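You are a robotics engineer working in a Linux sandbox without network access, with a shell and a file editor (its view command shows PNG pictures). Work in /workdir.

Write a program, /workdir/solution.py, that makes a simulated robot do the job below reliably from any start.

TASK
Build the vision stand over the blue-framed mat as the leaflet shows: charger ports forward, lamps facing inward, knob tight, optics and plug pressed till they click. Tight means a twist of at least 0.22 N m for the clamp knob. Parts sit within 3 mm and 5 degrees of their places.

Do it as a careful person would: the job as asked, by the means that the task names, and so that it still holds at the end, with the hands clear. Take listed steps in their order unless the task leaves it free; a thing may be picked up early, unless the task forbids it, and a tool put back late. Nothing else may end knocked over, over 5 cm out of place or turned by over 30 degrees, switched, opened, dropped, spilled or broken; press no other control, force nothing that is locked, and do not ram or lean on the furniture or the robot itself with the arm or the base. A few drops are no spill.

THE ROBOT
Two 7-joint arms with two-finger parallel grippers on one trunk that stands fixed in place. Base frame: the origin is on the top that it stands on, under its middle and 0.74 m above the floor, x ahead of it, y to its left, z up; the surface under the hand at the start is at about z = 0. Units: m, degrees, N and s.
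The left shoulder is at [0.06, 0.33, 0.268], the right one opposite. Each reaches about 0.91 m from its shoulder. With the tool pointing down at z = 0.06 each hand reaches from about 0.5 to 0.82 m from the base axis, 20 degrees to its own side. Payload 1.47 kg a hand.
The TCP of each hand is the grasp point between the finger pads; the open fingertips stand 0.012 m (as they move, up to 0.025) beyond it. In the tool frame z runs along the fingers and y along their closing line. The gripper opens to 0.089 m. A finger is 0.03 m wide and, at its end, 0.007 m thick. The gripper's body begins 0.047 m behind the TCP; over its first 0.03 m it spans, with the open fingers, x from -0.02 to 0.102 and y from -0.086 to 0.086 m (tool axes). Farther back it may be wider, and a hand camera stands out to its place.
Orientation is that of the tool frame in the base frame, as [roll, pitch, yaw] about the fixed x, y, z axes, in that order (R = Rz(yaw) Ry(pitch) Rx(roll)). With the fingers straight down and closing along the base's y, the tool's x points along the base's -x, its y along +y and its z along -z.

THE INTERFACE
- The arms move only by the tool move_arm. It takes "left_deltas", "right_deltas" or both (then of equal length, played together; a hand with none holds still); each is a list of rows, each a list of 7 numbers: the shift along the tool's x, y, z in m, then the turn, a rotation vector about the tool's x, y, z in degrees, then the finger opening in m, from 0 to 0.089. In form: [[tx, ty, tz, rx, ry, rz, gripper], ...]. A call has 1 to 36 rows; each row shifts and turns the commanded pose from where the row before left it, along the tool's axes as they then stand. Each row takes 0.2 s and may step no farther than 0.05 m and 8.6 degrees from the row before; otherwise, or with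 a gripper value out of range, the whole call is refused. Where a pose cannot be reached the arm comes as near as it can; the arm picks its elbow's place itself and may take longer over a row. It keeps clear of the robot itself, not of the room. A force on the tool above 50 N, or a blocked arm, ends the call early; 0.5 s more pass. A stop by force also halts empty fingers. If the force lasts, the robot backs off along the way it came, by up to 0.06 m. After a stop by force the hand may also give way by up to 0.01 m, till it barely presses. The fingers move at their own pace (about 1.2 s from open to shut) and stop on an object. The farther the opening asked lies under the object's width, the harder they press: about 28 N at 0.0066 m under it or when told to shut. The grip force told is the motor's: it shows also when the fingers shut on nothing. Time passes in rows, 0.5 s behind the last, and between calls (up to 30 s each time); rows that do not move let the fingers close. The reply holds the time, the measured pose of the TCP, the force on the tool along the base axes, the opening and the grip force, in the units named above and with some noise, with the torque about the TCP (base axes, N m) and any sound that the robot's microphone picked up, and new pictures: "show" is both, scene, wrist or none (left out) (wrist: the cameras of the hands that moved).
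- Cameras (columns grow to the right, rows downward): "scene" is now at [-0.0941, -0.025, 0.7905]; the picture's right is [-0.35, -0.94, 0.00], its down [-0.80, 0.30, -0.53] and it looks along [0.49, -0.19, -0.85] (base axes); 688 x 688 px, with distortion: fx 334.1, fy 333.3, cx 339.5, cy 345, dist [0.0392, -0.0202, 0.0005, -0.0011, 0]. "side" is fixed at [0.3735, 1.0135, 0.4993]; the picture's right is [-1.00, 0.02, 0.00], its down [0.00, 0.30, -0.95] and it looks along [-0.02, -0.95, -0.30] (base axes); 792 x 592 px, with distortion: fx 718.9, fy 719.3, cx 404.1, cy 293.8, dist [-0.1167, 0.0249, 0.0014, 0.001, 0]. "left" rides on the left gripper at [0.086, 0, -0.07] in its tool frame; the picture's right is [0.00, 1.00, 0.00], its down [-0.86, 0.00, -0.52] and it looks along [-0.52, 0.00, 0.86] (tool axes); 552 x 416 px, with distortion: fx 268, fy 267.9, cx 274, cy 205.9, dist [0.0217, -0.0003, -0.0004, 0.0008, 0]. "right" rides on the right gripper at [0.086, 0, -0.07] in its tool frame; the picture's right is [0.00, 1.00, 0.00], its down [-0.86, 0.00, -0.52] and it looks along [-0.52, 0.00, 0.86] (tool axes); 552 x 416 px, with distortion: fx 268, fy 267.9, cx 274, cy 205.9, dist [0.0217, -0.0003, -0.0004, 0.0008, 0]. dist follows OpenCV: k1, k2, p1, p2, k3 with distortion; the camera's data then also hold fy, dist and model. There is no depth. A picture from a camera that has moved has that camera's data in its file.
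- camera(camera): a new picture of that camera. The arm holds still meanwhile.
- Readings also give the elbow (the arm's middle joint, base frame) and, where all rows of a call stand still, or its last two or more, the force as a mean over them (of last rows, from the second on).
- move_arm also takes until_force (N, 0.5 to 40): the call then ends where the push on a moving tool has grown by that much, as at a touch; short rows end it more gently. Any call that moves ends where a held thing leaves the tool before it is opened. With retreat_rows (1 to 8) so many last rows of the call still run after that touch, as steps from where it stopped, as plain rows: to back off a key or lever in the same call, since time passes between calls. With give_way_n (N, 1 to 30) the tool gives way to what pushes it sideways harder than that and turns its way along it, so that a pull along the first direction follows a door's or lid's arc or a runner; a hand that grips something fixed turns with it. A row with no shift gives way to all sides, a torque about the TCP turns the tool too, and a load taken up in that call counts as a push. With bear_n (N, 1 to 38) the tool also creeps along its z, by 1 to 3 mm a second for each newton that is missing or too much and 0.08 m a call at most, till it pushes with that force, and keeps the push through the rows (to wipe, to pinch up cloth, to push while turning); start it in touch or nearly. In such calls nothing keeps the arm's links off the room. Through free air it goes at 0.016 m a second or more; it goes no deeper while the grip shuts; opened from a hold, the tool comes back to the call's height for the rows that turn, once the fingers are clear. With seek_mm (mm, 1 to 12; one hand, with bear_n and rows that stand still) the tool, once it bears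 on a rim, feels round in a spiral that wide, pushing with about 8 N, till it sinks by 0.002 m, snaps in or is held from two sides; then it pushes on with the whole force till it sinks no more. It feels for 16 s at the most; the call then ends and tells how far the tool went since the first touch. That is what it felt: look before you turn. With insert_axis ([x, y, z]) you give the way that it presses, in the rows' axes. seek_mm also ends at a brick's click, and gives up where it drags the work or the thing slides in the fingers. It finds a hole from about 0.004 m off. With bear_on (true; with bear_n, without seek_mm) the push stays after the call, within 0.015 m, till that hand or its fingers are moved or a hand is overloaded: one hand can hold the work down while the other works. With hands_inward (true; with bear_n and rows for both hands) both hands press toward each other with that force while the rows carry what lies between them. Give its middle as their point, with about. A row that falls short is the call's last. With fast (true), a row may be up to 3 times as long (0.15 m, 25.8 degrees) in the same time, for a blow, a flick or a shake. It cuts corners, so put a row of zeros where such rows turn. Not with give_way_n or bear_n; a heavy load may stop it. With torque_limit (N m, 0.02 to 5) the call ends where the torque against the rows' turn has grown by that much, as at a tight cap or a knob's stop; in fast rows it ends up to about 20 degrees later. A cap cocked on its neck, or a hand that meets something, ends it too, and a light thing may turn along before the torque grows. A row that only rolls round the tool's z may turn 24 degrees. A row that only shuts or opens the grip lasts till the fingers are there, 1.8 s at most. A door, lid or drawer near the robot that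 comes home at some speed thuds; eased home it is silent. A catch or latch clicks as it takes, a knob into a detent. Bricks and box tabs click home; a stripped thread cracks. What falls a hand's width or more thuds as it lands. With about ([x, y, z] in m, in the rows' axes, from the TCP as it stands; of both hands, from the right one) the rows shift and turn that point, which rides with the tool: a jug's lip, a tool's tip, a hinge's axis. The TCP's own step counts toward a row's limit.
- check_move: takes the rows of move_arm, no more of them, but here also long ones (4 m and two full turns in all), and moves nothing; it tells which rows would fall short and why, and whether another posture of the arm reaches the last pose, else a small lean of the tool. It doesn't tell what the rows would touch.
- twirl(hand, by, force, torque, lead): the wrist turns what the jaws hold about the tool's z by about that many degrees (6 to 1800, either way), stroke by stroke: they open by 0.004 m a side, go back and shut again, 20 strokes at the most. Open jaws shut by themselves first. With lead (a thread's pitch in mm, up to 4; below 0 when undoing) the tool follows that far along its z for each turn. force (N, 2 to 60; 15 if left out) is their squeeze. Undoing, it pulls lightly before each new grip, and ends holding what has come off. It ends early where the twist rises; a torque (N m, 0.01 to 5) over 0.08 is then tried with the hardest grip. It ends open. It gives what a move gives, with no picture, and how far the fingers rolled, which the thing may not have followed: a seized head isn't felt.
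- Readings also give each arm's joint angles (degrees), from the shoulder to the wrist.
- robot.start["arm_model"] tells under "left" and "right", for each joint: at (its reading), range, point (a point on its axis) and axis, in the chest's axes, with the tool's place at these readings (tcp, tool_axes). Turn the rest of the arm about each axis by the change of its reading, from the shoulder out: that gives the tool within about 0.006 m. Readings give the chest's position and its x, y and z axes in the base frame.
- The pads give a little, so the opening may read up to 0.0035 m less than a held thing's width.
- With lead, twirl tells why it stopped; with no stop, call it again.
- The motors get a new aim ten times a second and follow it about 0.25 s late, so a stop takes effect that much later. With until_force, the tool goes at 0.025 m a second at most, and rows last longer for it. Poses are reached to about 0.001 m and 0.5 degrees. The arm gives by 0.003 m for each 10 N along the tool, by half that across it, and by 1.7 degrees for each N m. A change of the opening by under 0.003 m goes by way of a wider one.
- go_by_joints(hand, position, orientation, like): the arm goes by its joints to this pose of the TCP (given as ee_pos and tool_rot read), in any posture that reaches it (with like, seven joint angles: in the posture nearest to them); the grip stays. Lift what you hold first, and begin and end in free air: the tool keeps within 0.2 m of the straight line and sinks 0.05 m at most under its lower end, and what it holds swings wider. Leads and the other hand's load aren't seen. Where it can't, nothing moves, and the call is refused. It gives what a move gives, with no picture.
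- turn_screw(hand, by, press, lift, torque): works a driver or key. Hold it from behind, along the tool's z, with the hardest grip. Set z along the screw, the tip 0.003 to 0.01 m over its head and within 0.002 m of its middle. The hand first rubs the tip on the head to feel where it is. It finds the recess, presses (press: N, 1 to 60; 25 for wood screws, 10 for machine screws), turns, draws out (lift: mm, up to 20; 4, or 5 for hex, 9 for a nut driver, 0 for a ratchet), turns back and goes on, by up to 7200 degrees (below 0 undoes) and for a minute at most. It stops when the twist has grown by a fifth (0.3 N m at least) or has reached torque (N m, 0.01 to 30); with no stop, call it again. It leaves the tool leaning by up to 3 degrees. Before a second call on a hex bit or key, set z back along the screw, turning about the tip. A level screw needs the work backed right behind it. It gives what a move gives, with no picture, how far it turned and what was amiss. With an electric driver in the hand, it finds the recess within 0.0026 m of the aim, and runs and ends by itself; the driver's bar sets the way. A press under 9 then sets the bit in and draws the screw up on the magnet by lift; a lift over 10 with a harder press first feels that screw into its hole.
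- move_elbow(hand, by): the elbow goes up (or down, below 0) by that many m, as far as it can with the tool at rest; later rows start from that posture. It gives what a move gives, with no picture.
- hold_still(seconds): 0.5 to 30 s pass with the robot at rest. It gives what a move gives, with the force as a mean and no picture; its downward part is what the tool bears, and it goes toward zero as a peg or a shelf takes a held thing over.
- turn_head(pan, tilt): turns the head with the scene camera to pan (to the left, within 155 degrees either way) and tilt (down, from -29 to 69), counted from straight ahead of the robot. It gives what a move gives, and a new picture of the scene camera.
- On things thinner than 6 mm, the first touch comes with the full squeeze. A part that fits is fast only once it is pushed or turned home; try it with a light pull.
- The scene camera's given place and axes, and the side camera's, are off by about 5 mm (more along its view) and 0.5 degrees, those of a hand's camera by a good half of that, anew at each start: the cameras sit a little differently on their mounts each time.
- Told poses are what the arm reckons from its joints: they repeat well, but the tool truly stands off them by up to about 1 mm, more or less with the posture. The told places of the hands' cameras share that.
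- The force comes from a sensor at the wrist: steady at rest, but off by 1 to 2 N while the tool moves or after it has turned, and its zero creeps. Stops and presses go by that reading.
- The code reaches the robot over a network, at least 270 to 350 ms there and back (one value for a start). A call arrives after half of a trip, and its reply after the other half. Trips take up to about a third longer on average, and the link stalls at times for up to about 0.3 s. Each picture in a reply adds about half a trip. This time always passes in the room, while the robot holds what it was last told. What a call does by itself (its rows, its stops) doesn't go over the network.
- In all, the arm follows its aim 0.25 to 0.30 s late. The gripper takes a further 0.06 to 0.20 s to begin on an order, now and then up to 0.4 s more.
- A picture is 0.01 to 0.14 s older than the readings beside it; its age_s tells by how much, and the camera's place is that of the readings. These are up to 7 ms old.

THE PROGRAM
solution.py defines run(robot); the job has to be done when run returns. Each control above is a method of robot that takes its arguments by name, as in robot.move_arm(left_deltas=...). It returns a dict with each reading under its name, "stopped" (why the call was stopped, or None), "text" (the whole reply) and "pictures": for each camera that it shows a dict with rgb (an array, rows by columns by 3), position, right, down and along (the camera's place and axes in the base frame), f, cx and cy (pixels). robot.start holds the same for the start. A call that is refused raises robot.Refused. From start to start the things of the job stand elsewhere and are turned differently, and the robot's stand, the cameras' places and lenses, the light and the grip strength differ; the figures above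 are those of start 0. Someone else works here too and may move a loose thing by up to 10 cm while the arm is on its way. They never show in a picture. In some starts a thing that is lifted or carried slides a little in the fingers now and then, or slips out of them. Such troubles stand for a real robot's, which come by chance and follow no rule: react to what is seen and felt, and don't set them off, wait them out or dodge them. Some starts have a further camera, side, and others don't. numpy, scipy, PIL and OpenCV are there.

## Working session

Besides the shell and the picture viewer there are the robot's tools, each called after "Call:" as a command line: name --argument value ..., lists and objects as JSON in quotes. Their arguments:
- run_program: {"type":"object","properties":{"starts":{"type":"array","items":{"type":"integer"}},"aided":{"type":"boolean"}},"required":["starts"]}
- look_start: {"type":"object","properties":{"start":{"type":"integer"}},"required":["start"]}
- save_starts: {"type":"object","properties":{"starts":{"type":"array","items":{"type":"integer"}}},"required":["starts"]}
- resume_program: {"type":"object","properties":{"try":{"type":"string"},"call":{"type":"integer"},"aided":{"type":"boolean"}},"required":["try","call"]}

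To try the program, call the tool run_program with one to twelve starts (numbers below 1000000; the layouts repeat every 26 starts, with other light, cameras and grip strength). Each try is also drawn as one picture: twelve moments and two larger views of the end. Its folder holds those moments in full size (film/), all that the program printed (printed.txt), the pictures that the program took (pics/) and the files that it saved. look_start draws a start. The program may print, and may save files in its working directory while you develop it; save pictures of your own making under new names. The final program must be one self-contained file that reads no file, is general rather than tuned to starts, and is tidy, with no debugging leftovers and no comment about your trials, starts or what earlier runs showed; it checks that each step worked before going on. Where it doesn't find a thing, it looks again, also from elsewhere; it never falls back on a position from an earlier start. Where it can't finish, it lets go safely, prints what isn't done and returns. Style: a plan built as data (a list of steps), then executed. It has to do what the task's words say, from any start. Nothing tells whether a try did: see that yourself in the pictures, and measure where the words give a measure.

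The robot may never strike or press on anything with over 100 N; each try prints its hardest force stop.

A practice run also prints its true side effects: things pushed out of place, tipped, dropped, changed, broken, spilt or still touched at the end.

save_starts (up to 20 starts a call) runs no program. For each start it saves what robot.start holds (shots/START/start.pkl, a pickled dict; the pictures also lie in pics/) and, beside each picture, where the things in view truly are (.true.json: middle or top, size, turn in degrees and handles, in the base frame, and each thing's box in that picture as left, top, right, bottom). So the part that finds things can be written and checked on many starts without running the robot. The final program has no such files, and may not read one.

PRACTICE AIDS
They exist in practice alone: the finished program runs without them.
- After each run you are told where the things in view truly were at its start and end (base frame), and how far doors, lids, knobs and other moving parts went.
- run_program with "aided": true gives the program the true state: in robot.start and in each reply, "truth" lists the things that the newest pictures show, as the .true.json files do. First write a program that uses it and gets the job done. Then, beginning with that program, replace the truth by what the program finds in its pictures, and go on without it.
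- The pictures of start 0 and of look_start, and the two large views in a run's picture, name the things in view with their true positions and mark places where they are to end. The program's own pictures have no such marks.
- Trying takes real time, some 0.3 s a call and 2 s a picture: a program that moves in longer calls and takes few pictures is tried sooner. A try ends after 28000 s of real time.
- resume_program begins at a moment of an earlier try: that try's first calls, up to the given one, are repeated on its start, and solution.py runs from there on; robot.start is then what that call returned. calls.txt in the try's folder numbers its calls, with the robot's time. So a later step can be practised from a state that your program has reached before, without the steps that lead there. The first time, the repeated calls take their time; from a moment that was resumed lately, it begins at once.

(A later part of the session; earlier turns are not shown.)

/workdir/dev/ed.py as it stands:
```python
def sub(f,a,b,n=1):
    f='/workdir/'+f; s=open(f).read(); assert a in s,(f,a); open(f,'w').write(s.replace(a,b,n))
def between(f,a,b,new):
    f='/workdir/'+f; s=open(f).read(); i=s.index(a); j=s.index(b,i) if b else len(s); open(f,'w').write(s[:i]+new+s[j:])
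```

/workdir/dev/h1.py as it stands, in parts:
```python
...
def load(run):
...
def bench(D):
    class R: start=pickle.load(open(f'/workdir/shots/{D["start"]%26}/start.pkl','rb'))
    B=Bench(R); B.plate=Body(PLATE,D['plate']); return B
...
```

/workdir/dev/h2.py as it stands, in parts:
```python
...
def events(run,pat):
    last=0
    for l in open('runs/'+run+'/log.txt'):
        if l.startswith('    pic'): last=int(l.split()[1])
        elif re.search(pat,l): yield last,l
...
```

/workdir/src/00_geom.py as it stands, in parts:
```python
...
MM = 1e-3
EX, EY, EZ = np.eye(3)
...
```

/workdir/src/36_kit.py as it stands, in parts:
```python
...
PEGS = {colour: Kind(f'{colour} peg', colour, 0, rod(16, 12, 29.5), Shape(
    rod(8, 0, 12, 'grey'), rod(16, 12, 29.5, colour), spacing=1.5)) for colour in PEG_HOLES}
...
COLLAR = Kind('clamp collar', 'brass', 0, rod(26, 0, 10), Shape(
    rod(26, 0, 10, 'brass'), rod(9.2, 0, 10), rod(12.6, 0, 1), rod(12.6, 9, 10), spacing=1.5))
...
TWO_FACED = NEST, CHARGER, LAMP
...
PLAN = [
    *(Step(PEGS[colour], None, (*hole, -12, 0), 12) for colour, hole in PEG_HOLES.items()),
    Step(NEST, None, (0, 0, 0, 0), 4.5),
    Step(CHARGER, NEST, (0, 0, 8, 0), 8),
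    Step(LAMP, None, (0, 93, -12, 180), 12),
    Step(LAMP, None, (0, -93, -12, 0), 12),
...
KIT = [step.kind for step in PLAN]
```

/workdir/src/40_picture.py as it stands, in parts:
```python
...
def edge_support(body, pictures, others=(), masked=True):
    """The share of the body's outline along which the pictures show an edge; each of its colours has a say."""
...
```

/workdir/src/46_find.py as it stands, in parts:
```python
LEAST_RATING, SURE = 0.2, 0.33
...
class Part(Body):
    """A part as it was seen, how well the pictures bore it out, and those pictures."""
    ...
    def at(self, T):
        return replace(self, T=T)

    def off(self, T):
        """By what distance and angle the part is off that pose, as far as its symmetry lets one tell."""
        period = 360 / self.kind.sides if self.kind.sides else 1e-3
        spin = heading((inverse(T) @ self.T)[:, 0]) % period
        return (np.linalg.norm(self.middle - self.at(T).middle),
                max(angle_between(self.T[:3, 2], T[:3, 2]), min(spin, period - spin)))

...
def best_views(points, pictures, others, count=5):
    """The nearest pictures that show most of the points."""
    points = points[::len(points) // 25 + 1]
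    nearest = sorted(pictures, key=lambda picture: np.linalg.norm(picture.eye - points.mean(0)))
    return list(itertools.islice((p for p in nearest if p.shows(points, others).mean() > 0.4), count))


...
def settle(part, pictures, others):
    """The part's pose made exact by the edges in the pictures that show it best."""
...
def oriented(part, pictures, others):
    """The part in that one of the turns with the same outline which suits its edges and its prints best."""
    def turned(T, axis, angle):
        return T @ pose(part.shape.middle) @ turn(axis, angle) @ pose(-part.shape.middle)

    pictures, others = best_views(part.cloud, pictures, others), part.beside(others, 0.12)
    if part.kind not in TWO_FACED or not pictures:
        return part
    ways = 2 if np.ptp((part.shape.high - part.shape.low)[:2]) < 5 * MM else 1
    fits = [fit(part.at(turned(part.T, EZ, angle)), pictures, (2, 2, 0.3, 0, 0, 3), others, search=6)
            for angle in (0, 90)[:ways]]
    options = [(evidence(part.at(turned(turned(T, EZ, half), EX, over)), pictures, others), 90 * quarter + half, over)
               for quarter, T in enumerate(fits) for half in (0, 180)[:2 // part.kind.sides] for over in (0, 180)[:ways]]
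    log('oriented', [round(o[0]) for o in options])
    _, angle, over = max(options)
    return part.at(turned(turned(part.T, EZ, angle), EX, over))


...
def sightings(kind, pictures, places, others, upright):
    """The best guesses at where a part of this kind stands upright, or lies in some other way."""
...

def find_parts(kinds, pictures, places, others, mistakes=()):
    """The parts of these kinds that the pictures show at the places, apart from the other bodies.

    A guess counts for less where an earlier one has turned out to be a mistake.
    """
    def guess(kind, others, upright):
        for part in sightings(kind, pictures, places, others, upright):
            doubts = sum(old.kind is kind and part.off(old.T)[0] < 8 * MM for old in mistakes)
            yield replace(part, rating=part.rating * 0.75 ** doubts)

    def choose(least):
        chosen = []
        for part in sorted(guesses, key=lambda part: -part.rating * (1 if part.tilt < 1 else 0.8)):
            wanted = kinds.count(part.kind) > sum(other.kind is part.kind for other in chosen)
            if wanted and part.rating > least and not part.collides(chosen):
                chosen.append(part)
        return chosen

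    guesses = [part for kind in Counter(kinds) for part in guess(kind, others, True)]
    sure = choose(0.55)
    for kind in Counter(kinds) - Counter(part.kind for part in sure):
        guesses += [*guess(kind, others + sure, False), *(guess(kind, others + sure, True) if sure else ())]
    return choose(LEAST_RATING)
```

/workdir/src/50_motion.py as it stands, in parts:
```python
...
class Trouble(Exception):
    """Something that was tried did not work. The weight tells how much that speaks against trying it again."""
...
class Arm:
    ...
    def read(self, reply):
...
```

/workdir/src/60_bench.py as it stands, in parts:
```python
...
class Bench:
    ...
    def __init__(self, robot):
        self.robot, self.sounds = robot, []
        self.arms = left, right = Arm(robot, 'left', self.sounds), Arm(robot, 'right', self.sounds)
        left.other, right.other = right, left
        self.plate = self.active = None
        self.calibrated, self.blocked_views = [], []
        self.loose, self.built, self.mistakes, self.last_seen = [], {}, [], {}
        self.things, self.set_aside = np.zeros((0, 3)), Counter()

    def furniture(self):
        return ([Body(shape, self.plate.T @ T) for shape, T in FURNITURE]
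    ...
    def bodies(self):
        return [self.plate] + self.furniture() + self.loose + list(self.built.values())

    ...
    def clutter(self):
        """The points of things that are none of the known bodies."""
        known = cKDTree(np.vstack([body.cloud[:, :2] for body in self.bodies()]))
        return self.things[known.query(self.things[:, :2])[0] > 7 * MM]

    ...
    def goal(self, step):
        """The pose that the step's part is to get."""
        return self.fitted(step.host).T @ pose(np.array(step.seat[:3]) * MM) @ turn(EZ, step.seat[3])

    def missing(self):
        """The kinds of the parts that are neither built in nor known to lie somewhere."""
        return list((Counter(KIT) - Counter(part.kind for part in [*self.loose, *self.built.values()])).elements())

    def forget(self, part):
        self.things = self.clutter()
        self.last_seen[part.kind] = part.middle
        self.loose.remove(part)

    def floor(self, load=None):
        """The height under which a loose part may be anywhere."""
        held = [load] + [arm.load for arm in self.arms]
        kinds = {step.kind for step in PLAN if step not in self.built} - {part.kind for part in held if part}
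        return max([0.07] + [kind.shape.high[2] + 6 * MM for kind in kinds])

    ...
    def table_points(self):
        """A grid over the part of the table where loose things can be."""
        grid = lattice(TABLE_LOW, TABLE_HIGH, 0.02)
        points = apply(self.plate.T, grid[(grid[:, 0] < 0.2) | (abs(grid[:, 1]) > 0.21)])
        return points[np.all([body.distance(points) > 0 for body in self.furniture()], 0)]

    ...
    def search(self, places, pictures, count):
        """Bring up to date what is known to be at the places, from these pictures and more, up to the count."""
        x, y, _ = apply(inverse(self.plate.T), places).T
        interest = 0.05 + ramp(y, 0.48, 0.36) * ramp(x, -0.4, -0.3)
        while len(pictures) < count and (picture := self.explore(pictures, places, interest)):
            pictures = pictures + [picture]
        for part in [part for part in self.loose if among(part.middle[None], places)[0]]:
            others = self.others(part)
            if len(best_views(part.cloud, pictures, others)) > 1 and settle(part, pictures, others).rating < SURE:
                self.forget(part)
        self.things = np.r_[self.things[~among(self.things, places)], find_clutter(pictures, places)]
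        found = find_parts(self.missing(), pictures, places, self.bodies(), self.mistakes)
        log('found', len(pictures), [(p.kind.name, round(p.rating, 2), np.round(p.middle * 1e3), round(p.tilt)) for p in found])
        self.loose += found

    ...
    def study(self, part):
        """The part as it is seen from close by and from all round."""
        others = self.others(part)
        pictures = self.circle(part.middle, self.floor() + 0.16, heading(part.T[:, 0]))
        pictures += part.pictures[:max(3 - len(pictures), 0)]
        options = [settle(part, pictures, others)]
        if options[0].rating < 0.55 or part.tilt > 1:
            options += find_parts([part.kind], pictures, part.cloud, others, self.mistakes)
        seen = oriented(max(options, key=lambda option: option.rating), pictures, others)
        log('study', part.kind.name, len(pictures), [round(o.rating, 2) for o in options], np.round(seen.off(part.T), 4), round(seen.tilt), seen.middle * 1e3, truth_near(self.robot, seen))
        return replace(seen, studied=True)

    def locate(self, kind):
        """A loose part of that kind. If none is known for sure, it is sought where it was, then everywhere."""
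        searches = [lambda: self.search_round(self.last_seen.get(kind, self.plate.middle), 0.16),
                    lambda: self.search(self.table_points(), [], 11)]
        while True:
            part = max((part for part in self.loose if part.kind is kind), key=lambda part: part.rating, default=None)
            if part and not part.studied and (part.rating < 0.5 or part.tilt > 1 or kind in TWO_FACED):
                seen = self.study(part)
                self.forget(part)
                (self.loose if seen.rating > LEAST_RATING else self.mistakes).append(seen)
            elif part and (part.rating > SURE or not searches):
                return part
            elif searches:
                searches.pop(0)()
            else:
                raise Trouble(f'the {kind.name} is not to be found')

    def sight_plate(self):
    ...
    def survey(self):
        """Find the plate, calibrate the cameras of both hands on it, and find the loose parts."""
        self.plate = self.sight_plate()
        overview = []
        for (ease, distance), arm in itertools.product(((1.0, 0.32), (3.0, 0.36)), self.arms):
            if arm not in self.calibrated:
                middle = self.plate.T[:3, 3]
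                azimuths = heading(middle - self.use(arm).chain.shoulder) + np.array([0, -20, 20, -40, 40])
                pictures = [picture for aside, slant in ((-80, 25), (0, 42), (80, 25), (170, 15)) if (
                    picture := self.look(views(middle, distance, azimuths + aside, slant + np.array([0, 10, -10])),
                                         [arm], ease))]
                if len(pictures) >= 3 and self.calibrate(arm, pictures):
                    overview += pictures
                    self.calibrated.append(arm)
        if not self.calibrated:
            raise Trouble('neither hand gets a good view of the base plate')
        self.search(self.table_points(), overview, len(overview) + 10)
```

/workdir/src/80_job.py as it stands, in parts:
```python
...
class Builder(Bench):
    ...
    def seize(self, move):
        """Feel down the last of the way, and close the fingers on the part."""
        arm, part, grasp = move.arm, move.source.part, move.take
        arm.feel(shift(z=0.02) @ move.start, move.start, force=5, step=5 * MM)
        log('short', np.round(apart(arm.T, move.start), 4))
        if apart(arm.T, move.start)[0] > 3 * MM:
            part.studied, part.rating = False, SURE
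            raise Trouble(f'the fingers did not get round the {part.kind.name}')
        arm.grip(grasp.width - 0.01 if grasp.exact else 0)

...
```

```bash
cd /workdir && cat src/50_motion.py && cat dev/ed.py dev/rs.py && cat dev/h2.py | head -80
```

```text
# ---------------------------------------------------------------- moving the arms

REST = np.array([-115.0, -30, 0, 125, 0, 85, 0])


class Trouble(Exception):
    """Something that was tried did not work. The weight tells how much that speaks against trying it again."""
    weight = 1.5


class Blocked(Trouble):
    """An arm could not go where it was sent."""
    weight = 5.0


class OutOfReach(Blocked):
    """An arm would have come too near the robot itself, or to the end of a joint."""


class Rethink(Trouble):
    """A part is not quite as the move was planned for."""
    weight = 0.3


class Plane:
    """All that lies below the x-y plane of a pose."""

    def __init__(self, T):
        self.T = T

    def distance(self, points):
        return (points - self.T[:3, 3]) @ self.T[:3, 2]


class Room:
    """What an arm must keep off: all below a floor, the wall behind the table, and a cloud of points."""

    def __init__(self, points, wall, floor):
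        self.tree, self.wall, self.floor = cKDTree(points), wall, floor

    def distance(self, points, limit):
        nearest = np.minimum(self.tree.query(points, distance_upper_bound=limit)[0], limit)
        return np.min([nearest, points[..., 2] - self.floor, self.wall.distance(points)], 0)


def gaps(a, b):
    """The gap between each sphere of a (n, i, 4) and each of b (n, j, 4)."""
    squares = (np.sum(a[..., :3] ** 2, -1)[..., None] + np.sum(b[..., :3] ** 2, -1)[..., None, :]
               - 2 * a[..., :3] @ transposed(b[..., :3]))
    return np.sqrt(np.maximum(squares, 0)) - a[..., 3, None] - b[..., None, :, 3]


def wrist_flip(q):
    """0 for postures with the wrist the usual way round, else the way in which it is rolled over."""
    return np.sign(q[..., 4]) * ((q[..., 5] < 0) & (abs(q[..., 4]) > 90))


@lru_cache(40)
def sparse_cloud(shape):
    return thinned(np.r_[shape.creases[0], shape.skin[0]], 14 * MM)


class Arm:
    """One arm: its readings, its clearances and its moves."""
    SELF_GAP, NEIGHBOUR_GAP, ROOM_GAP, TOOL_GAP = 14 * MM, 48 * MM, 20 * MM, 14 * MM
    PACE = np.array([1.0, 1.0, 0.8, 0.8, 0.6, 0.6, 0.4])
    LINK = LIMB_LINKS[:, None]
    OWN_GAPS = np.select([(LINK >= 5) & (LIMB_LINKS == 0), LINK + (LINK == 6) - LIMB_LINKS >= 3],
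                         [NEIGHBOUR_GAP, SELF_GAP], -np.inf)

    def __init__(self, robot, name, sounds):
        self.robot, self.name, self.sounds = robot, name, sounds
        self.chain = Chain(robot.start['arm_model'][name], robot.start['chest position'])
        self.foot = Body(ARM_FOOT, pose(self.chain.shoulder * [1, 1, 0]))
        self.mount = Mount()
        self.other = None
        self.load = None
        self.opening = OPEN
        self.reckoning = pose()
        self.way_in = []
        self.read(robot.start)
        self.waiting = self.spheres(self.q)[0]

    def read(self, reply):
        position, angles, self.q, self.force, self.torque = (
            np.array(reply[f'{self.name}_{key}'], float)
            for key in ('ee_pos', 'tool_rot', 'joint angles', 'contact_force', 'ft_torque'))
        self.told = pose(position, Rotation.from_euler('xyz', angles, degrees=True).as_matrix())
        self.width = reply[f'{self.name}_gripper_width']
        if reply.get('heard'):
            self.sounds.append(reply['heard'])
        return reply

    @property
    def holding(self):
        """Whether something keeps the fingers from closing as far as they were told to."""
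        return self.width > self.opening + 2.5 * MM

    @property
    def T(self):
        """The tool's pose, in agreement with the place told for its camera in the last picture."""
        return self.told @ self.reckoning

    def picture(self, *poses):
        """Go straight through the poses, if any, and take a picture at rest."""
        if poses:
            self.glide(*poses)
        data = self.play(self.still(1), show='wrist')['pictures'][self.name]
        self.reckoning = inverse(self.told) @ camera_pose(data) @ inverse(HAND_CAMERA)
        spheres = np.r_[self.spheres(self.q)[0, LIMB_LINKS < 5], self.neighbours]
        return Picture(data, self.mount, spheres, Body(fingers_shape(round(self.width, 3)), self.T))

    # Clearances

    def spheres(self, q):
        origins, axes = self.chain.frames(q)
        middles = origins[:, LIMB_LINKS] + np.einsum('nkij,kj->nki', axes[:, LIMB_LINKS], LIMB_BEADS[:, :3])
        return np.insert(middles, 3, LIMB_BEADS[:, 3], 2)

    @property
    def neighbours(self):
        """The mast, and the other arm where it waits while this one works."""
        return np.r_[self.other.waiting, MAST_BEADS]

    def from_foot(self, T):
        """The level way to that pose from the nearer of the two arms' feet."""
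        return min(((T - arm.foot.T)[:3, 3] * [1, 1, 0] for arm in (self, self.other)), key=np.linalg.norm)

    def limb_slack(self, q, room):
        """For each posture, how much more room the links have than they need."""
        own = self.spheres(q)
        limbs = own[:, (LIMB_LINKS > 0) & (LIMB_LINKS < 6)]
        return np.min([(gaps(own, own) - self.OWN_GAPS).min((1, 2)),
                       gaps(own, self.neighbours).min((1, 2)) - self.NEIGHBOUR_GAP,
                       (room.distance(limbs[..., :3], 0.09) - limbs[..., 3]).min(1) - self.ROOM_GAP], 0)

    def tool_slack(self, positions, rotations, room, opening=None, load=None):
        """For each tool pose, how much more room the gripper and its load have than they need."""
        points = sparse_cloud(gripper_shape(round(opening or self.width, 2)))
        load = load or self.load
        if load:
            points = np.r_[points, apply(load.T, sparse_cloud(load.shape))]
        points = points @ transposed(rotations) + positions[..., None, :]
        return room.distance(points, 0.03).min(-1) - self.TOOL_GAP

    def slack(self, q, room):
        origins, axes = self.chain.frames(q)
        return np.minimum(self.limb_slack(q, room), self.tool_slack(origins[:, 6], axes[:, 6], room))

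    def trace(self, q, poses, room, leeway=0.0):
        """The posture that the arm ends in if its tool goes through the poses, or None if it cannot."""
        path = [q]
        for T in poses[::-3][::-1]:
            path.append(self.chain.follow(path[-1], T))
            if path[-1] is None or abs(path[-1] - path[-2]).max() > 60:
                return None
        return path[-1] if self.limb_slack(np.array(path), room).min() > -leeway else None

    def postures(self, poses, room, flip=None):
        """Postures at the first pose from which the tool can go on through the others, the best first.

        Each comes with a measure of its awkwardness.
        """
        options = self.chain.postures(poses[-1], 7.0)
        options = options if flip is None else options[wrist_flip(options) == flip]
        if not len(options):
            return
        slack = self.limb_slack(options, room)
        ends = np.minimum(options - self.chain.low, self.chain.high - options)
        awkward = (2 * ramp(slack, 0.02, 0) + np.sum(ramp(ends, 20, 0) ** 2, 1) + ramp(options[:, 3], 55, 25)
                   + 0.5 * ramp(abs(options[:, 1]), 12, 0) + 0.5 * ramp(abs(options[:, 5]), 15, 0)
                   + 2 * ramp(options[:, 3], 155, 172) + 2 * ramp(options[:, 1], -55, -90)
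                   + ramp(abs(options[:, 0]), 115, 160) + np.sum((options[:, [2, 4]] / 120) ** 2, 1))
        travel = np.linalg.norm((options - self.q) * self.PACE, axis=1) / 250
        for index in [i for i in np.argsort(awkward + travel) if slack[i] > 0][:12:2]:
            if (q := self.trace(options[index], poses[-2::-1], room)) is not None:
                yield q, awkward[index] + 2 * ramp(self.limb_slack(q, room)[0], 0.016, 0)

    # Moves through free air

    def route(self, goal, room):
        """Postures that lead to the goal along clear straight lines of the joints, or None."""
        floor = np.minimum(self.slack(np.array([self.q, goal]), room) - MM, 0)

        def clear(a, b):
            line = np.linspace(a, b, 2 + int(np.linalg.norm((b - a) * self.PACE) / 2))
            nearness = [ramp(np.linalg.norm((line - end) * self.PACE, axis=1), 25, 8) for end in (self.q, goal)]
            needed = np.min(floor[:, None] * nearness, 0)
            return all(np.all(self.slack(line[part], room) >= needed[part])
                       for part in (slice(len(line) // 2 % 5, None, 5), slice(None)))

        def raised(q):
            way = self.from_foot(T := self.chain.forward(q))
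            higher = self.chain.follow(q, pose(0.1 * (EZ if np.linalg.norm(way) > 0.18 else unit(way))) @ T)
            return [[q]] + ([[q, higher]] if higher is not None and clear(q, higher) else [])

        def nearest(tree, q):
            return min(tree, key=lambda branch: np.linalg.norm((branch[-1] - q) * self.PACE))

        def shortened(path):
            if len(path) == 1:
                return []
            skip = next(i for i in range(len(path) - 1, 0, -1) if i == 1 or clear(path[0], path[i]))
            return [path[skip]] + shortened(path[skip:])

        if clear(self.q, goal):
            return [goal]
        trees = raised(self.q), raised(goal)
        for out, back in itertools.product(*trees):
            if len(out + back) > 2 and clear(out[-1], back[-1]):
                return shortened(out + back[::-1])
        random = np.random.default_rng(0)
        for count in range(300):
            aim = self.q + random.random() * (goal - self.q)
            if self.load:
                aim = self.chain.follow(aim, pose(0.08 * (random.normal(size=3) + EZ)) @ self.chain.forward(aim))
            else:
                aim[1:6] += random.random() * (REST[1:6] - aim[1:6])
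                aim = np.clip(aim + random.normal(size=7) * (6 + count / 12), self.chain.low + 15, self.chain.high - 15)
            if aim is None or self.slack(aim, room)[0] < 0:
                continue
            branches = [nearest(tree, aim) for tree in trees]
            reached = [clear(branch[-1], aim) for branch in branches]
            if all(reached):
                return shortened(branches[0] + [aim] + branches[1][::-1])
            for tree, branch in itertools.compress(zip(trees, branches), reached):
                tree.append(branch + [aim])
        return None

    def legs(self, a, b):
        """Cut a line of the joints into legs on which the tool keeps near a straight line."""
        tcp = self.chain.frames(np.linspace(a, b, 9))[0][:, 6]
        bulge = np.linalg.norm(tcp - np.linspace(tcp[0], tcp[-1], 9), axis=1).max()
        if bulge < 0.12 and tcp[:, 2].min() > min(tcp[0, 2], tcp[-1, 2]) - 0.03:
            return [b]
        return self.legs(a, (a + b) / 2) + self.legs((a + b) / 2, b)

    def swing(self, q):
        """Go to a posture by the joints or, if that is refused, along the tool's path."""
        T = self.chain.forward(q)
        angles = Rotation.from_matrix(T[:3, :3]).as_euler('xyz', degrees=True)
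        try:
            reply = self.read(self.robot.go_by_joints(
                hand=self.name, position=T[:3, 3].tolist(), orientation=angles.tolist(), like=q.tolist()))
        except self.robot.Refused:
            line = np.linspace(self.q, q, 2 + int(abs(q - self.q).max() / 12))
            return self.glide(*map(self.chain.forward, line[1:]), step=0.04, swing=8.0)
        if reply['stopped']:
            raise Blocked(f'the {self.name} arm was stopped: {reply["stopped"]}')

    def back_off(self, room):
        """Take the tool a little farther from the robot, if there is room for that."""
        T = pose(0.06 * unit(self.from_foot(self.T))) @ self.T
        if self.tool_slack(T[:3, 3], T[:3, :3], room) > 0:
            self.glide(T)

    def travel(self, goal, room):
        """Go to a posture by a clear route, which is planned anew where the arm has strayed from it.

        Tells whether the tool got there.
        """
        for _ in range(4):
            route = self.route(goal, room)
            if route is None:
                break
            try:
                for q in [q for a, b in itertools.pairwise([self.q] + route) for q in self.legs(a, b)]:
                    self.swing(q)
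                    if abs(self.spheres(q) - self.spheres(self.q)).max() > 0.03:
                        break
            except OutOfReach:
                self.back_off(room)
            if close(self.T, self.chain.forward(goal), 0.012, 4):
                return True
        return False

    def park(self, room):
        for _ in range(2):
            if abs(self.q - REST).max() > 20:
                with suppress(Blocked):
                    self.travel(REST, room)
        self.waiting = self.spheres(self.q)[0]

    # Straight moves

    def rows(self, *poses, step=0.02, swing=6.0):
        """Rows that lead from where the tool is through the poses."""
        rows = []
        for a, b in itertools.pairwise((self.T, *poses)):
            distance, angle = apart(a, b)
            count = int(max(1, np.ceil(distance / step), np.ceil(angle / swing)))
            whole = step_of(inverse(a) @ b)
            for i in range(count):
                row = step_of(inverse(nudge(whole * i / count)) @ nudge(whole * (i + 1) / count))
                rows.append([*row[:3].tolist(), *np.degrees(row[3:]).tolist(), self.opening])
        return rows

    def still(self, count):
        return [[0.0] * 6 + [self.opening]] * count

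    def play(self, rows, **options):
        for first in range(0, len(rows), 36):
            reply = self.read(self.robot.move_arm(**{f'{self.name}_deltas': rows[first:first + 36]}, **options))
            if reply['stopped']:
                break
            if 'out of reach' in reply['text']:
                raise OutOfReach(f'the {self.name} arm cannot reach that far')
        return reply

    def glide(self, *poses, rest=0, **pace):
        if stopped := self.play(self.rows(*poses, **pace) + self.still(rest))['stopped']:
            raise Blocked(f'the {self.name} arm was stopped: {stopped}')

    def feel(self, *poses, force, step):
        """Go slowly through the poses till the tool meets something."""
        self.play(self.rows(*poses, step=step), until_force=force)

    def inch(self, way):
        """Shift the tool's aim by a small step, given in the base frame, and let the force settle."""
        self.play([[*(way @ self.T[:3, :3]).tolist(), 0.0, 0.0, 0.0, self.opening]] + self.still(2))

    def withdraw(self):
        """Go back up the way that the tool came down."""
        way, self.way_in = [T for T in self.way_in[::-1] if T[2, 3] > self.T[2, 3] + 0.012], []
        if way:
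            self.glide(shift(z=0.01) @ self.T, *way)

    def grip(self, opening):
        self.opening = float(np.clip(opening, 0, OPEN))
        self.play(self.still(3))


def sub(f,a,b,n=1):
    f='/workdir/'+f; s=open(f).read(); assert a in s,(f,a); open(f,'w').write(s.replace(a,b,n))
def between(f,a,b,new):
    f='/workdir/'+f; s=open(f).read(); i=s.index(a); j=s.index(b,i) if b else len(s); open(f,'w').write(s[:i]+new+s[j:])
import pickle
def restore(robot,run,nbuilt):
    """Builder as it was in an earlier run at the resumed call"""
    robot.start.setdefault('arm_model',pickle.load(open('/workdir/shots/%d/start.pkl'%(int(run.split('start')[1])%26),'rb'))['arm_model'])
    B=Builder(robot); fh=open('/workdir/runs/'+run+'/p.pks','rb'); pics=[]; A={a.name:a for a in B.arms}
    while True:
        try: d=pickle.load(fh)
        except Exception: break
        if 'rgb' in d:
            if len(pics)<18:
                p=Picture.__new__(Picture); p.__dict__.update({k:v for k,v in d.items() if k not in('error','tool')}); p.mount=A[d['hand']].mount; p.fingers=Body(fingers_shape(round(d['width'],3)),d['tool']); pics.append(p)
        elif 'plate' in d: B.plate=Body(PLATE,d['plate']); A[d['hand']].mount.error=d['error']; B.calibrated.append(A[d['hand']])
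    for st in PLAN[:nbuilt]: B.built[st]=Part(st.kind.shape,B.goal(st),st.kind)
    B.loose=find_parts(B.missing(),pics,B.table_points(),[B.plate]+B.furniture())
    B.active=max(B.arms,key=lambda a:abs(a.q-REST).max())
    for a in B.arms: a.opening=a.width; a.waiting=a.spheres(REST)[0]
    return B
import sys
exec(open('dev/h1.py').read())
def helds():
    for d in pickle.load(open('/tmp/held.pkl','rb')):
        p=Picture.__new__(Picture); p.__dict__.update({k:d[k] for k in('rgb','K','size','told','spheres')}); p.mount=Mount(d['error']); p.fingers=Body(fingers_shape(round(d['width'],3)),d['tool'])
        kind=next(k for k in KIT if k.name==d['name'])
        yield d,p,Part(kind.shape,d['T'],kind)
import re
def events(run,pat):
    last=0
    for l in open('runs/'+run+'/log.txt'):
        if l.startswith('    pic'): last=int(l.split()[1])
        elif re.search(pat,l): yield last,l
def kind_of(n): return next(k for k in KIT if k.name.endswith(n))
def unslim(d):
    p=Picture.__new__(Picture); p.__dict__.update({k:d[k] for k in('K','size','told','spheres')}); p.rgb=cv2.imdecode(d['rgb'],1); p.mount=Mount(d['error']); p.fingers=Body(fingers_shape(round(d['width'],3)),d['tool']); return p
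def studies(pat):
    for d in pickle.load(open('/tmp/study.pkl','rb')):
        if re.search(pat,d['name']): yield d,[unslim(p) for p in d['pics']],bench(d),kind_of(d['name'])
def world(s,k):
    w=pickle.load(open('dev/worlds.pkl','rb'))[s]; B=bench(w); B.__class__=Builder; K={k.name:k for k in KIT}
    B.loose=[Part(K[n].shape,T,K[n],1,(),True) for n,T,r in w['loose']]; B.things=w['things']; B.calibrated=list(B.arms)
    for a in B.arms: a.q=REST.copy(); a.waiting=a.spheres(a.q)[0]
    for st in PLAN[:k]:
        B.forget(next(p for p in B.loose if p.kind is st.kind)); B.built[st]=Part(st.kind.shape,B.goal(st),st.kind)
    return B
def dropped(seed):
    r=np.random.default_rng(seed); s=r.choice([14,4,20,6,17,5,0,2,22,12,1,7,9]); k=seed%17; B=world(s,k); st=PLAN[k]
    p=next(p for p in B.loose if p.kind is st.kind); B.forget(p)
    for q in B.loose: q.rating=.9
    u=r.random(); A=pose() if u<.25 else turn(EX,180) if u<.45 else turn(EX,90)@turn(EZ,90*r.integers(4))
    if st.kind in (COLUMN,LAMP) or (st.kind.name[-3:] in('peg','pin','lug') and u<.38): A=turn(EX,90)@turn(EZ,180*r.integers(2))
    if st.kind in (NEST,BOOM,COLLAR) and .45<u<.9: A=turn(EX,180*(u>.7))
    if st.kind is COLLAR and u<.9: A=pose()
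    while True:
        pos=p.middle+np.clip(r.uniform(-.4,1.5),0,1)*(B.goal(st)[:3,3]-p.middle)+r.normal(size=3)*.05
        for h in (0,DECK):
            q=p.at(stencil_of(p.shape).standing((pose(pos)@turn(EZ,r.uniform(0,360))@A@pose(-p.shape.middle))[None],h)[0])
            if min(min(b.distance(q.cloud+.001*EZ).min(),q.distance(b.cloud-.001*EZ).min()) for b in B.bodies())>0 and (h==0 or B.plate.distance(q.middle[None]*[1,1,0]+.008*EZ)[0]<-.005) and among(q.middle[None],B.table_points())[0]:
                B.loose.append(q); return s,B,st,q
def desc(m): return '%s %.0f %s%d %s%d>%s%d'%(m.take.kind.name.split()[-1],m.cost,m.arm.name[0],m.flip,type(m.take).__name__[0],m.take.pitch,type(m.target).__name__[:2],round(m.target.part.tilt))
```

```bash
cd /workdir && cat > /tmp/e.py <<'EOF'
exec(open('dev/ed.py').read())
between('src/46_find.py','def find_parts(','    def choose(least):','''def find_parts(kinds, pictures, places, others, weighed=lambda part: part):
    """The parts of these kinds that the pictures show at the places, apart from the other bodies."""
    def guess(kind, others, upright):
        return map(weighed, sightings(kind, pictures, places, others, upright))

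''')
sub('src/46_find.py','''    if part.kind not in TWO_FACED or not pictures:
        return part
''','''    if part.kind is COLLAR and part.tilt > 120:
        return part.at(turned(part.T, EX, 180))
    if part.kind not in TWO_FACED or not pictures:
        return part
''')
sub('src/60_bench.py','''        self.things, self.set_aside = np.zeros((0, 3)), Counter()
''','''        self.things, self.set_aside = np.zeros((0, 3)), Counter()
        self.strangers, self.accounted = cKDTree(self.things), set()
''')
sub('src/60_bench.py','''    def floor(self, load=None):''','''    def weighed(self, part):
        """The sighting, rated lower where one has proved a mistake or where a thing lies that is not of the kit."""
        doubts = sum(old.kind is part.kind and part.off(old.T)[0] < 12 * MM for old in self.mistakes)
        strange = part.kind in self.accounted and np.mean(self.strangers.query(part.cloud)[0] < 5 * MM) > 0.3
        return replace(part, rating=part.rating * 0.75 ** (doubts + 3 * strange))

    def floor(self, load=None):''')
sub('src/60_bench.py','''            if len(best_views(part.cloud, pictures, others)) > 1 and settle(part, pictures, others).rating < SURE:
                self.forget(part)
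''','''            near = best_views(part.cloud, pictures, others)
            if len(near) > 1 and settle(part, near, others).rating < SURE and (
                    part.rating < 0.5 or edge_support(part, near, others) < 0.6):
                self.forget(part)
''')
sub('src/60_bench.py','self.bodies(), self.mistakes)','self.bodies(), self.weighed)')
sub('src/60_bench.py','options = [settle(part, pictures, others)]','options = [self.weighed(settle(part, pictures, others))]')
sub('src/60_bench.py','part.cloud, others, self.mistakes)','part.cloud, others, self.weighed)')
sub('src/60_bench.py','''            else:
                raise Trouble(f'the {kind.name} is not to be found')''','''            else:
                self.mistakes = [old for old in self.mistakes if old.kind is not kind]
                raise Trouble(f'the {kind.name} is not to be found')''')
sub('src/60_bench.py','''        self.search(self.table_points(), overview, len(overview) + 10)
''','''        self.search(self.table_points(), overview, len(overview) + 10)
        self.strangers = cKDTree(self.clutter())
        self.accounted = set(KIT) - {*self.missing(), *(part.kind for part in self.loose if part.rating < 0.45)}
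''')
sub('src/80_job.py','''            part.studied, part.rating = False, SURE
''','''            part.studied, part.rating = False, SURE
            self.mistakes.append(part.at(part.T))
''')
EOF
python3 /tmp/e.py; cat dev/h1.py; grep -n "found\|study\|TROUBLE" runs/028_start26/log.txt | cut -c1-220 | head -30
```

```text
import glob,os,time
for f in sorted(glob.glob('/workdir/src/*.py')): exec(compile(open(f).read(),f,'exec'))
for f in ('dev/pic0.py','dev/mont.py'): exec(open('/workdir/'+f).read())
import pickle
log=lambda *a:None
truth_near=truth_in_hand=note=lambda *a:''
sys.path.insert(0,'/workdir')
np.set_printoptions(precision=2,suppress=True,linewidth=170)
def crop(pic,bodies,size=300,span=None,gam=0.7,centre=None,flip=True):
    """zoomed crop round the first body with edges drawn"""
    b=bodies[0] if bodies else None
    c3=b.middle if centre is None else centre
    c=pic.project(c3); r=(span or b.shape.radius*1.25)/pic.pixel_size(c3); k=size/(2*r)
    im=cv2.warpAffine(pic.rgb,np.array([[k,0,size/2-k*c[0]],[0,k,size/2-k*c[1]]]),(size,size),flags=cv2.INTER_CUBIC)
    im=(255*(im/255.)**gam).astype(np.uint8)
    for b in bodies:
        p,t,bd,_=b.shape.edges(apply(inverse(b.T),pic.eye)); uv=(pic.project(p,b.T)-c)*k+size/2
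        for u,x in zip(uv,bd):
            if abs(u).max()<5000: cv2.circle(im,tuple(np.round(u*4).astype(int).tolist()),3,(0,255,255) if x else (255,0,255),-1,cv2.LINE_AA,2)
    return np.ascontiguousarray(im[::-1,::-1]) if flip else im
def ortho(pic,T,xr,yr,res,grid=10,gam=0.7):
    p=Pic.__new__(Pic); p.rgb=pic.rgb; p.f=np.diag(pic.K)[:2]; p.c=pic.K[:2,2]; p.dist=np.zeros(5); p.T=pic.T
    return p.ortho(T,xr,yr,res,grid,gam)
def label(im,t): cv2.putText(im,t,(2,im.shape[0]-4),0,0.42,(0,0,0),3); cv2.putText(im,t,(2,im.shape[0]-4),0,0.42,(255,255,0),1); return im
def load(run):
    if isinstance(run,int): run=glob.glob('/workdir/runs/%03d_*'%run)[0]
    M={}; out=[]
    if os.path.exists(run+'/p.pks'):
        D=dict(pics=[]); fh=open(run+'/p.pks','rb')
        while True:
            try: d=pickle.load(fh)
            except Exception: break
            if 'rgb' in d: D['pics'].append(d)
            elif 'plate' in d: D['plate']=d['plate']; M[d['hand']]=Mount(d['error'])
            else: D['pics'][d['id']].update(d)
    else: D=pickle.load(open(run+'/p.pkl','rb'))
    for d in D['pics']:
        p=Picture.__new__(Picture); p.__dict__.update({k:v for k,v in d.items() if k not in('error','tool')})
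        p.mount=M.setdefault(d['hand'],Mount(d['error'])); p.fingers=Body(fingers_shape(round(d['width'],4)),d['tool']); out.append(p)
    D['pics']=out; D['mounts']=M; D['start']=int(run.split('start')[-1]); return D
def measure(shape,obs,spread=(3,3,0,0,0,3),jit=0.3,prior=1.0,reach=2,masked=True,only=False,quiet=False):
    """obs: list of (T, pictures, others). Prints fitted prism dimensions."""
    K=len(shape.prisms); rows=[];res=[];W=[]; npic=sum(len(o[1]) for o in obs); n=6*K+6*len(obs)+3*npic+1; k=0
    for gi,(T,pics,others) in enumerate(obs):
        for p in pics:
            m=Match(Body(shape,T),p,reach,others,masked); P=m.points; k+=1
            if not len(P): continue
            r=m.misses(T); G=np.array([(m.misses(T@pose(1e-4*e))-r)*10 for e in np.eye(3)]).T  # px per mm
            J=np.zeros((len(P),n)); done=np.zeros(len(P),bool)
            for i,pr in list(enumerate(shape.prisms))[::-1]:
                mid=np.full(len(P),(pr.top+pr.bottom)/2)
                on=(abs(pr.distance(P[:,0],P[:,1],mid))<1e-6)&(P[:,2]>pr.bottom-1e-6)&(P[:,2]<pr.top+1e-6)&~done; done|=on
                d=(P[:,:2]-pr.at)/pr.half; rod_=abs(pr.corner-pr.half[0])<1e-9
                J[on,6*i]=((G[:,0]*d[:,0]+rod_*G[:,1]*d[:,1])/2)[on]; J[on,6*i+1]=0 if rod_ else (G[:,1]*d[:,1]/2)[on]
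                J[on,6*i+2]=G[on,0]*(pr.at[0]!=0); J[on,6*i+3]=G[on,1]*(pr.at[1]!=0)
                thin=pr.top-pr.bottom<0.3*MM
                J[on,6*i+4]=(G[:,2]*(abs(P[:,2]-pr.bottom)<1e-6))[on]*(not thin); J[on,6*i+5]=(G[:,2]*(abs(P[:,2]-pr.top)<1e-6))[on]*(not thin)
            pv=pose(apply(T,shape.middle))
            for a in range(6):
                e=np.zeros(6); e[a]=1e-4 if a<3 else np.radians(.1); J[:,6*K+6*gi+a]=(m.misses(pv@nudge(e)@inverse(pv)@T)-r)*10
            o=6*K+6*len(obs)+3*(k-1); J[:,o:o+3]=G
            a,b=[p.sample(p.smooth(),(m.pixels+s*2*m.normals)[None])[0].mean(1) for s in(1,-1)]; J[:,-1]=(a-b)/(a+b+10)
            rows.append(J);res.append(r);W.append(m.weights*(m.bounding if only else 1))
    J=np.vstack(rows);r=np.concatenate(res);W=np.concatenate(W)
    sp=np.r_[[prior]*(6*K),list(spread)*len(obs),[jit]*(3*npic),1]+1e-6; x=np.zeros(n)
    for tol in (reach,reach,1,1,.7,.7,.7):
        w=W/(1+((r+J@x)/tol)**2)**2; H=J.T*w@J+np.diag(sp**-2); x=-np.linalg.solve(H,J.T*w@r)
    sd=np.sqrt(np.diag(np.linalg.inv(H)))
    print('res %.3f -> %.3f  bias %.2f'%(np.median(abs(r[W>.2])),np.median(abs((r+J@x)[W>.2])),x[-1]))
    if not quiet:
      for i,pr in enumerate(shape.prisms):
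        v=np.r_[2*pr.half,pr.at,pr.bottom,pr.top]/MM
        print('  ',pr.colour,' '.join('%s %.4g>%.2f'%(nm,a,a+d) for nm,a,d,s in zip(('sx','sy','x','y','z0','z1'),v,x[6*i:],sd[6*i:]) if s<0.5*prior))
    return x
def recal(D,quiet=True):
    B=Bench.__new__(Bench); D['plates']={}
    for h,m in D['mounts'].items():
        B.plate=Body(PLATE,D['plate']); a=Arm.__new__(Arm); a.mount=m; e=step_of(m.error)
        r=B.calibrate(a,[p for p in D['pics'] if p.hand==h and p.tag=='cal']); D['plates'][h]=B.plate.T
        if not quiet: print(D['start'],h,round(r,2),(step_of(m.error)-e)*1e3,B.plate.T[:3,3]*1e3)
    return D
import lay
NAMES={'side lamp':'side lamp','charger':'demo charger','purple pin':None}
def bench(D):
    class R: start=pickle.load(open(f'/workdir/shots/{D["start"]%26}/start.pkl','rb'))
    B=Bench(R); B.plate=Body(PLATE,D['plate']); return B
def miss(part,s):
    nm=part.kind.name; nm='corner peg' if 'peg' in nm else NAMES.get(nm,nm)
    ts=[t for t in lay.truth(s%26) if t['name']==nm]
    if not ts: return 0,0,0
    t=min(ts,key=lambda t:np.linalg.norm(part.middle-t['centre']))
    dy={'side lamp':-90,'part nest':90,'demo charger':90,'camera arm':90}.get(nm,0); per=360/part.kind.sides if part.kind.sides else 0
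    return np.linalg.norm(part.middle-t['centre'])*1e3,part.tilt-t['tilt'],((heading(part.T[:,0])-t['yaw']-dy+per/2)%per-per/2 if per and not t['tilt'] else 0)
1:  #1 go_by_joints r  REFUSED [-115.  -30.    0.  125.    0.   85.    0.] it found no way there; nothing moved
82:found 18 [('part nest', np.float64(0.75), array([ 314., -376.,    7.]), 0), ('column', np.float64(0.7), array([ 508., -463.,   84.]), 0), ('clamp collar', np.float64(0.7), array([502.,  -5.,   5.]), 0), ('clamp knob',
90:study black peg 3 [np.float64(0.49), np.float64(0.53)] [0. 0.] 0 [ 125.12 -240.17   14.72] ('TRUE', [0.124, -0.24, 0.015], 175.0, 0, [0.0, 0.03])
147:study yellow peg 4 [np.float64(0.42), np.float64(0.45)] [0. 0.] 0 [ 494.43 -174.04   14.64] ('TRUE', [0.494, -0.174, 0.015], 38.0, 0, [0.0, 0.03])
229:study red peg 4 [np.float64(0.49), np.float64(0.47)] [0.   1.67] 90 [482.82 -50.14   7.86] ('TRUE', [0.483, -0.05, 0.008], -5.0, 90, [-0.003, 0.019])
254:TROUBLE the left arm was stopped: stopped in row 10 (left hand): the held thing left the tool; the commanded pose is now the measured one
274:found 4 []
311:found 11 [('red peg', np.float64(0.49), array([468., -86.,   8.]), 90), ('clamp collar', np.float64(0.36), array([257., 167.,  15.]), 57)]
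325:study red peg 4 [np.float64(0.44), np.float64(0.47)] [0.   6.79] 90 [467.62 -88.7    8.93] ('TRUE', [0.467, -0.087, 0.008], 92.0, 90, [-0.003, 0.019])
342:TROUBLE the fingers did not get round the red peg
357:study red peg 4 [np.float64(0.43), np.float64(0.44)] [0.   2.96] 90 [466.66 -88.92   9.67] ('TRUE', [0.467, -0.087, 0.008], 92.0, 90, [-0.003, 0.019])
371:TROUBLE the red peg is not where it was
386:found 4 [('red peg', np.float64(0.4), array([455., -89.,  11.]), 111)]
403:study red peg 4 [np.float64(0.38), np.float64(0.41)] [ 0.   22.02] 90 [456.63 -87.73   8.67] ('TRUE', [0.467, -0.087, 0.008], 92.0, 90, [-0.003, 0.019])
447:study red peg 4 [np.float64(0.14), np.float64(0.54)] [  0.   171.29] 90 [  85.41 -119.54    7.9 ] ('TRUE', [0.084, -0.119, 0.008], 179.0, 90, [-0.003, 0.019])
494:study red peg 4 [np.float64(0.59), np.float64(0.6)] [0.   0.55] 90 [145.23 -60.77   7.81] ('TRUE', [0.144, -0.06, 0.008], 130.0, 90, [-0.003, 0.019])
517:TROUBLE the left arm was stopped: stopped in row 11 (left hand): the held thing left the tool; the commanded pose is now the measured one
538:found 4 []
575:found 11 [('red peg', np.float64(0.28), array([ 271., -146.,   25.]), 90)]
589:study red peg 4 [np.float64(0.15), np.float64(0.28)] [ 0.   42.93] 90 [ 270.24 -148.47   24.36] ('TRUE', [0.273, -0.143, 0.019], 124.0, 0, [0.004, 0.034])
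614:TROUBLE the left arm was stopped: stopped (left hand): the held thing left the tool; the commanded pose is now the measured one
632:found 4 [('red peg', np.float64(0.54), array([ 243., -186.,   24.]), 90)]
645:study red peg 4 [np.float64(0.53), np.float64(0.54)] [0.   0.27] 90 [ 242.87 -186.34   22.6 ] ('TRUE', [0.242, -0.186, 0.024], -42.0, 90, [0.013, 0.035])
703:study part nest 4 [np.float64(0.73)] [0.   0.08] 0 [ 313.73 -375.23    7.23] ('TRUE', [0.313, -0.375, 0.008], 85.0, 0, [0.0, 0.016])
719:  #486 go_by_joints r  REFUSED [-69.4    4.18 100.3  104.58   5.92 104.75  30.14] it found no way there; nothing moved
756:study charger 4 [np.float64(0.53), np.float64(0.53)] [0.   0.28] 0 [ 264.11 -462.23   15.53] ('TRUE', [0.263, -0.462, 0.015], -39.0, 0, [0.0, 0.03])
772:  #519 go_by_joints r  REFUSED [ -27.79  -46.     31.53  147.37   38.1    78.61 -104.5 ] it found no way there; nothing moved
804:study side lamp 4 [np.float64(0.64)] [0.   0.11] 0 [ 189.59 -263.     31.47] ('TRUE', [0.189, -0.263, 0.032], 74.0, 0, [0.0, 0.064])
856:study side lamp 4 [np.float64(0.7)] [0.   1.31] 0 [161.41  26.67  31.65] ('TRUE', [0.161, 0.027, 0.032], -69.0, 0, [0.0, 0.064])
944:  #624 go_by_joints r  REFUSED [ -38.95    4.81   51.64  121.97  -16.95   77.04 -159.7 ] it found no way there; nothing moved
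```

```bash
cd /workdir && export OMP_NUM_THREADS=1 OPENBLAS_NUM_THREADS=1 && cat > /tmp/t1.py <<'EOF'
exec(open('dev/h2.py').read())
D=load('runs/028_start26'); B=bench(D); P=D['pics']; B.calibrated=list(B.arms)
log=print
B.search(B.table_points(),P[:18],18)
B.strangers=cKDTree(B.clutter()); B.accounted=set(KIT) - {*B.missing(), *(part.kind for part in B.loose if part.rating < 0.45)}
print(len(B.clutter()),[k.name for k in set(KIT)-B.accounted])
for p in B.loose: print(p.kind.name, round(p.rating,2), round(np.mean(B.strangers.query(p.cloud)[0]<.005),2))
ev=[e for e in events('028_start26','^found 11')]; n=ev[0][0]
B.forget(next(p for p in B.loose if p.kind is PEGS['red']))
for st in PLAN[:3]:
    B.forget(next(p for p in B.loose if p.kind is st.kind)); B.built[st]=Part(st.kind.shape,B.goal(st),st.kind)
B.search(B.table_points(),P[n-10:n+1],11)
print([p.kind.name for p in B.loose])
c=[p for p in B.loose if p.kind is COLLAR]
if c: B.forget(c[0])
f=find_parts([COLLAR],P[n-10:n+1],B.table_points()[B.table_points()[:,1]>.1],B.bodies())
for p in f: print(p.middle,p.rating,np.mean(B.strangers.query(p.cloud)[0]<.005))
EOF
time python3 /tmp/t1.py 2>&1 | cut -c1-300
```

```text
found 18 [('part nest', np.float64(0.75), array([ 314., -376.,    7.]), 0), ('clamp collar', np.float64(0.75), array([502.,  -5.,   5.]), 0), ('column', np.float64(0.71), array([ 508., -463.,   84.]), 0), ('clamp knob', np.float64(0.67), array([427.,  69.,  11.]), 0), ('side lamp', np.float64(0.66),
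8128 ['red peg']
part nest 0.75 0.0
clamp collar 0.75 0.0
column 0.71 0.0
clamp knob 0.67 0.0
side lamp 0.66 0.0
ring light 0.65 0.0
radio plug 0.64 0.0
charger 0.62 0.0
side lamp 0.58 0.0
camera arm 0.58 0.0
camera 0.52 0.0
green peg 0.52 0.0
lens 0.49 0.0
black peg 0.49 0.0
yellow peg 0.49 0.0
purple pin 0.48 0.0
red peg 0.41 0.0
found 11 [('red peg', np.float64(0.48), array([468., -86.,   8.]), 90)]
['part nest', 'clamp collar', 'column', 'clamp knob', 'side lamp', 'ring light', 'radio plug', 'charger', 'side lamp', 'camera arm', 'camera', 'lens', 'purple pin', 'red peg']
[0.25 0.17 0.01] 0.40232899244368137 0.9907407407407407
real	0m46.900s
user	0m46.001s
sys	0m0.839s
```

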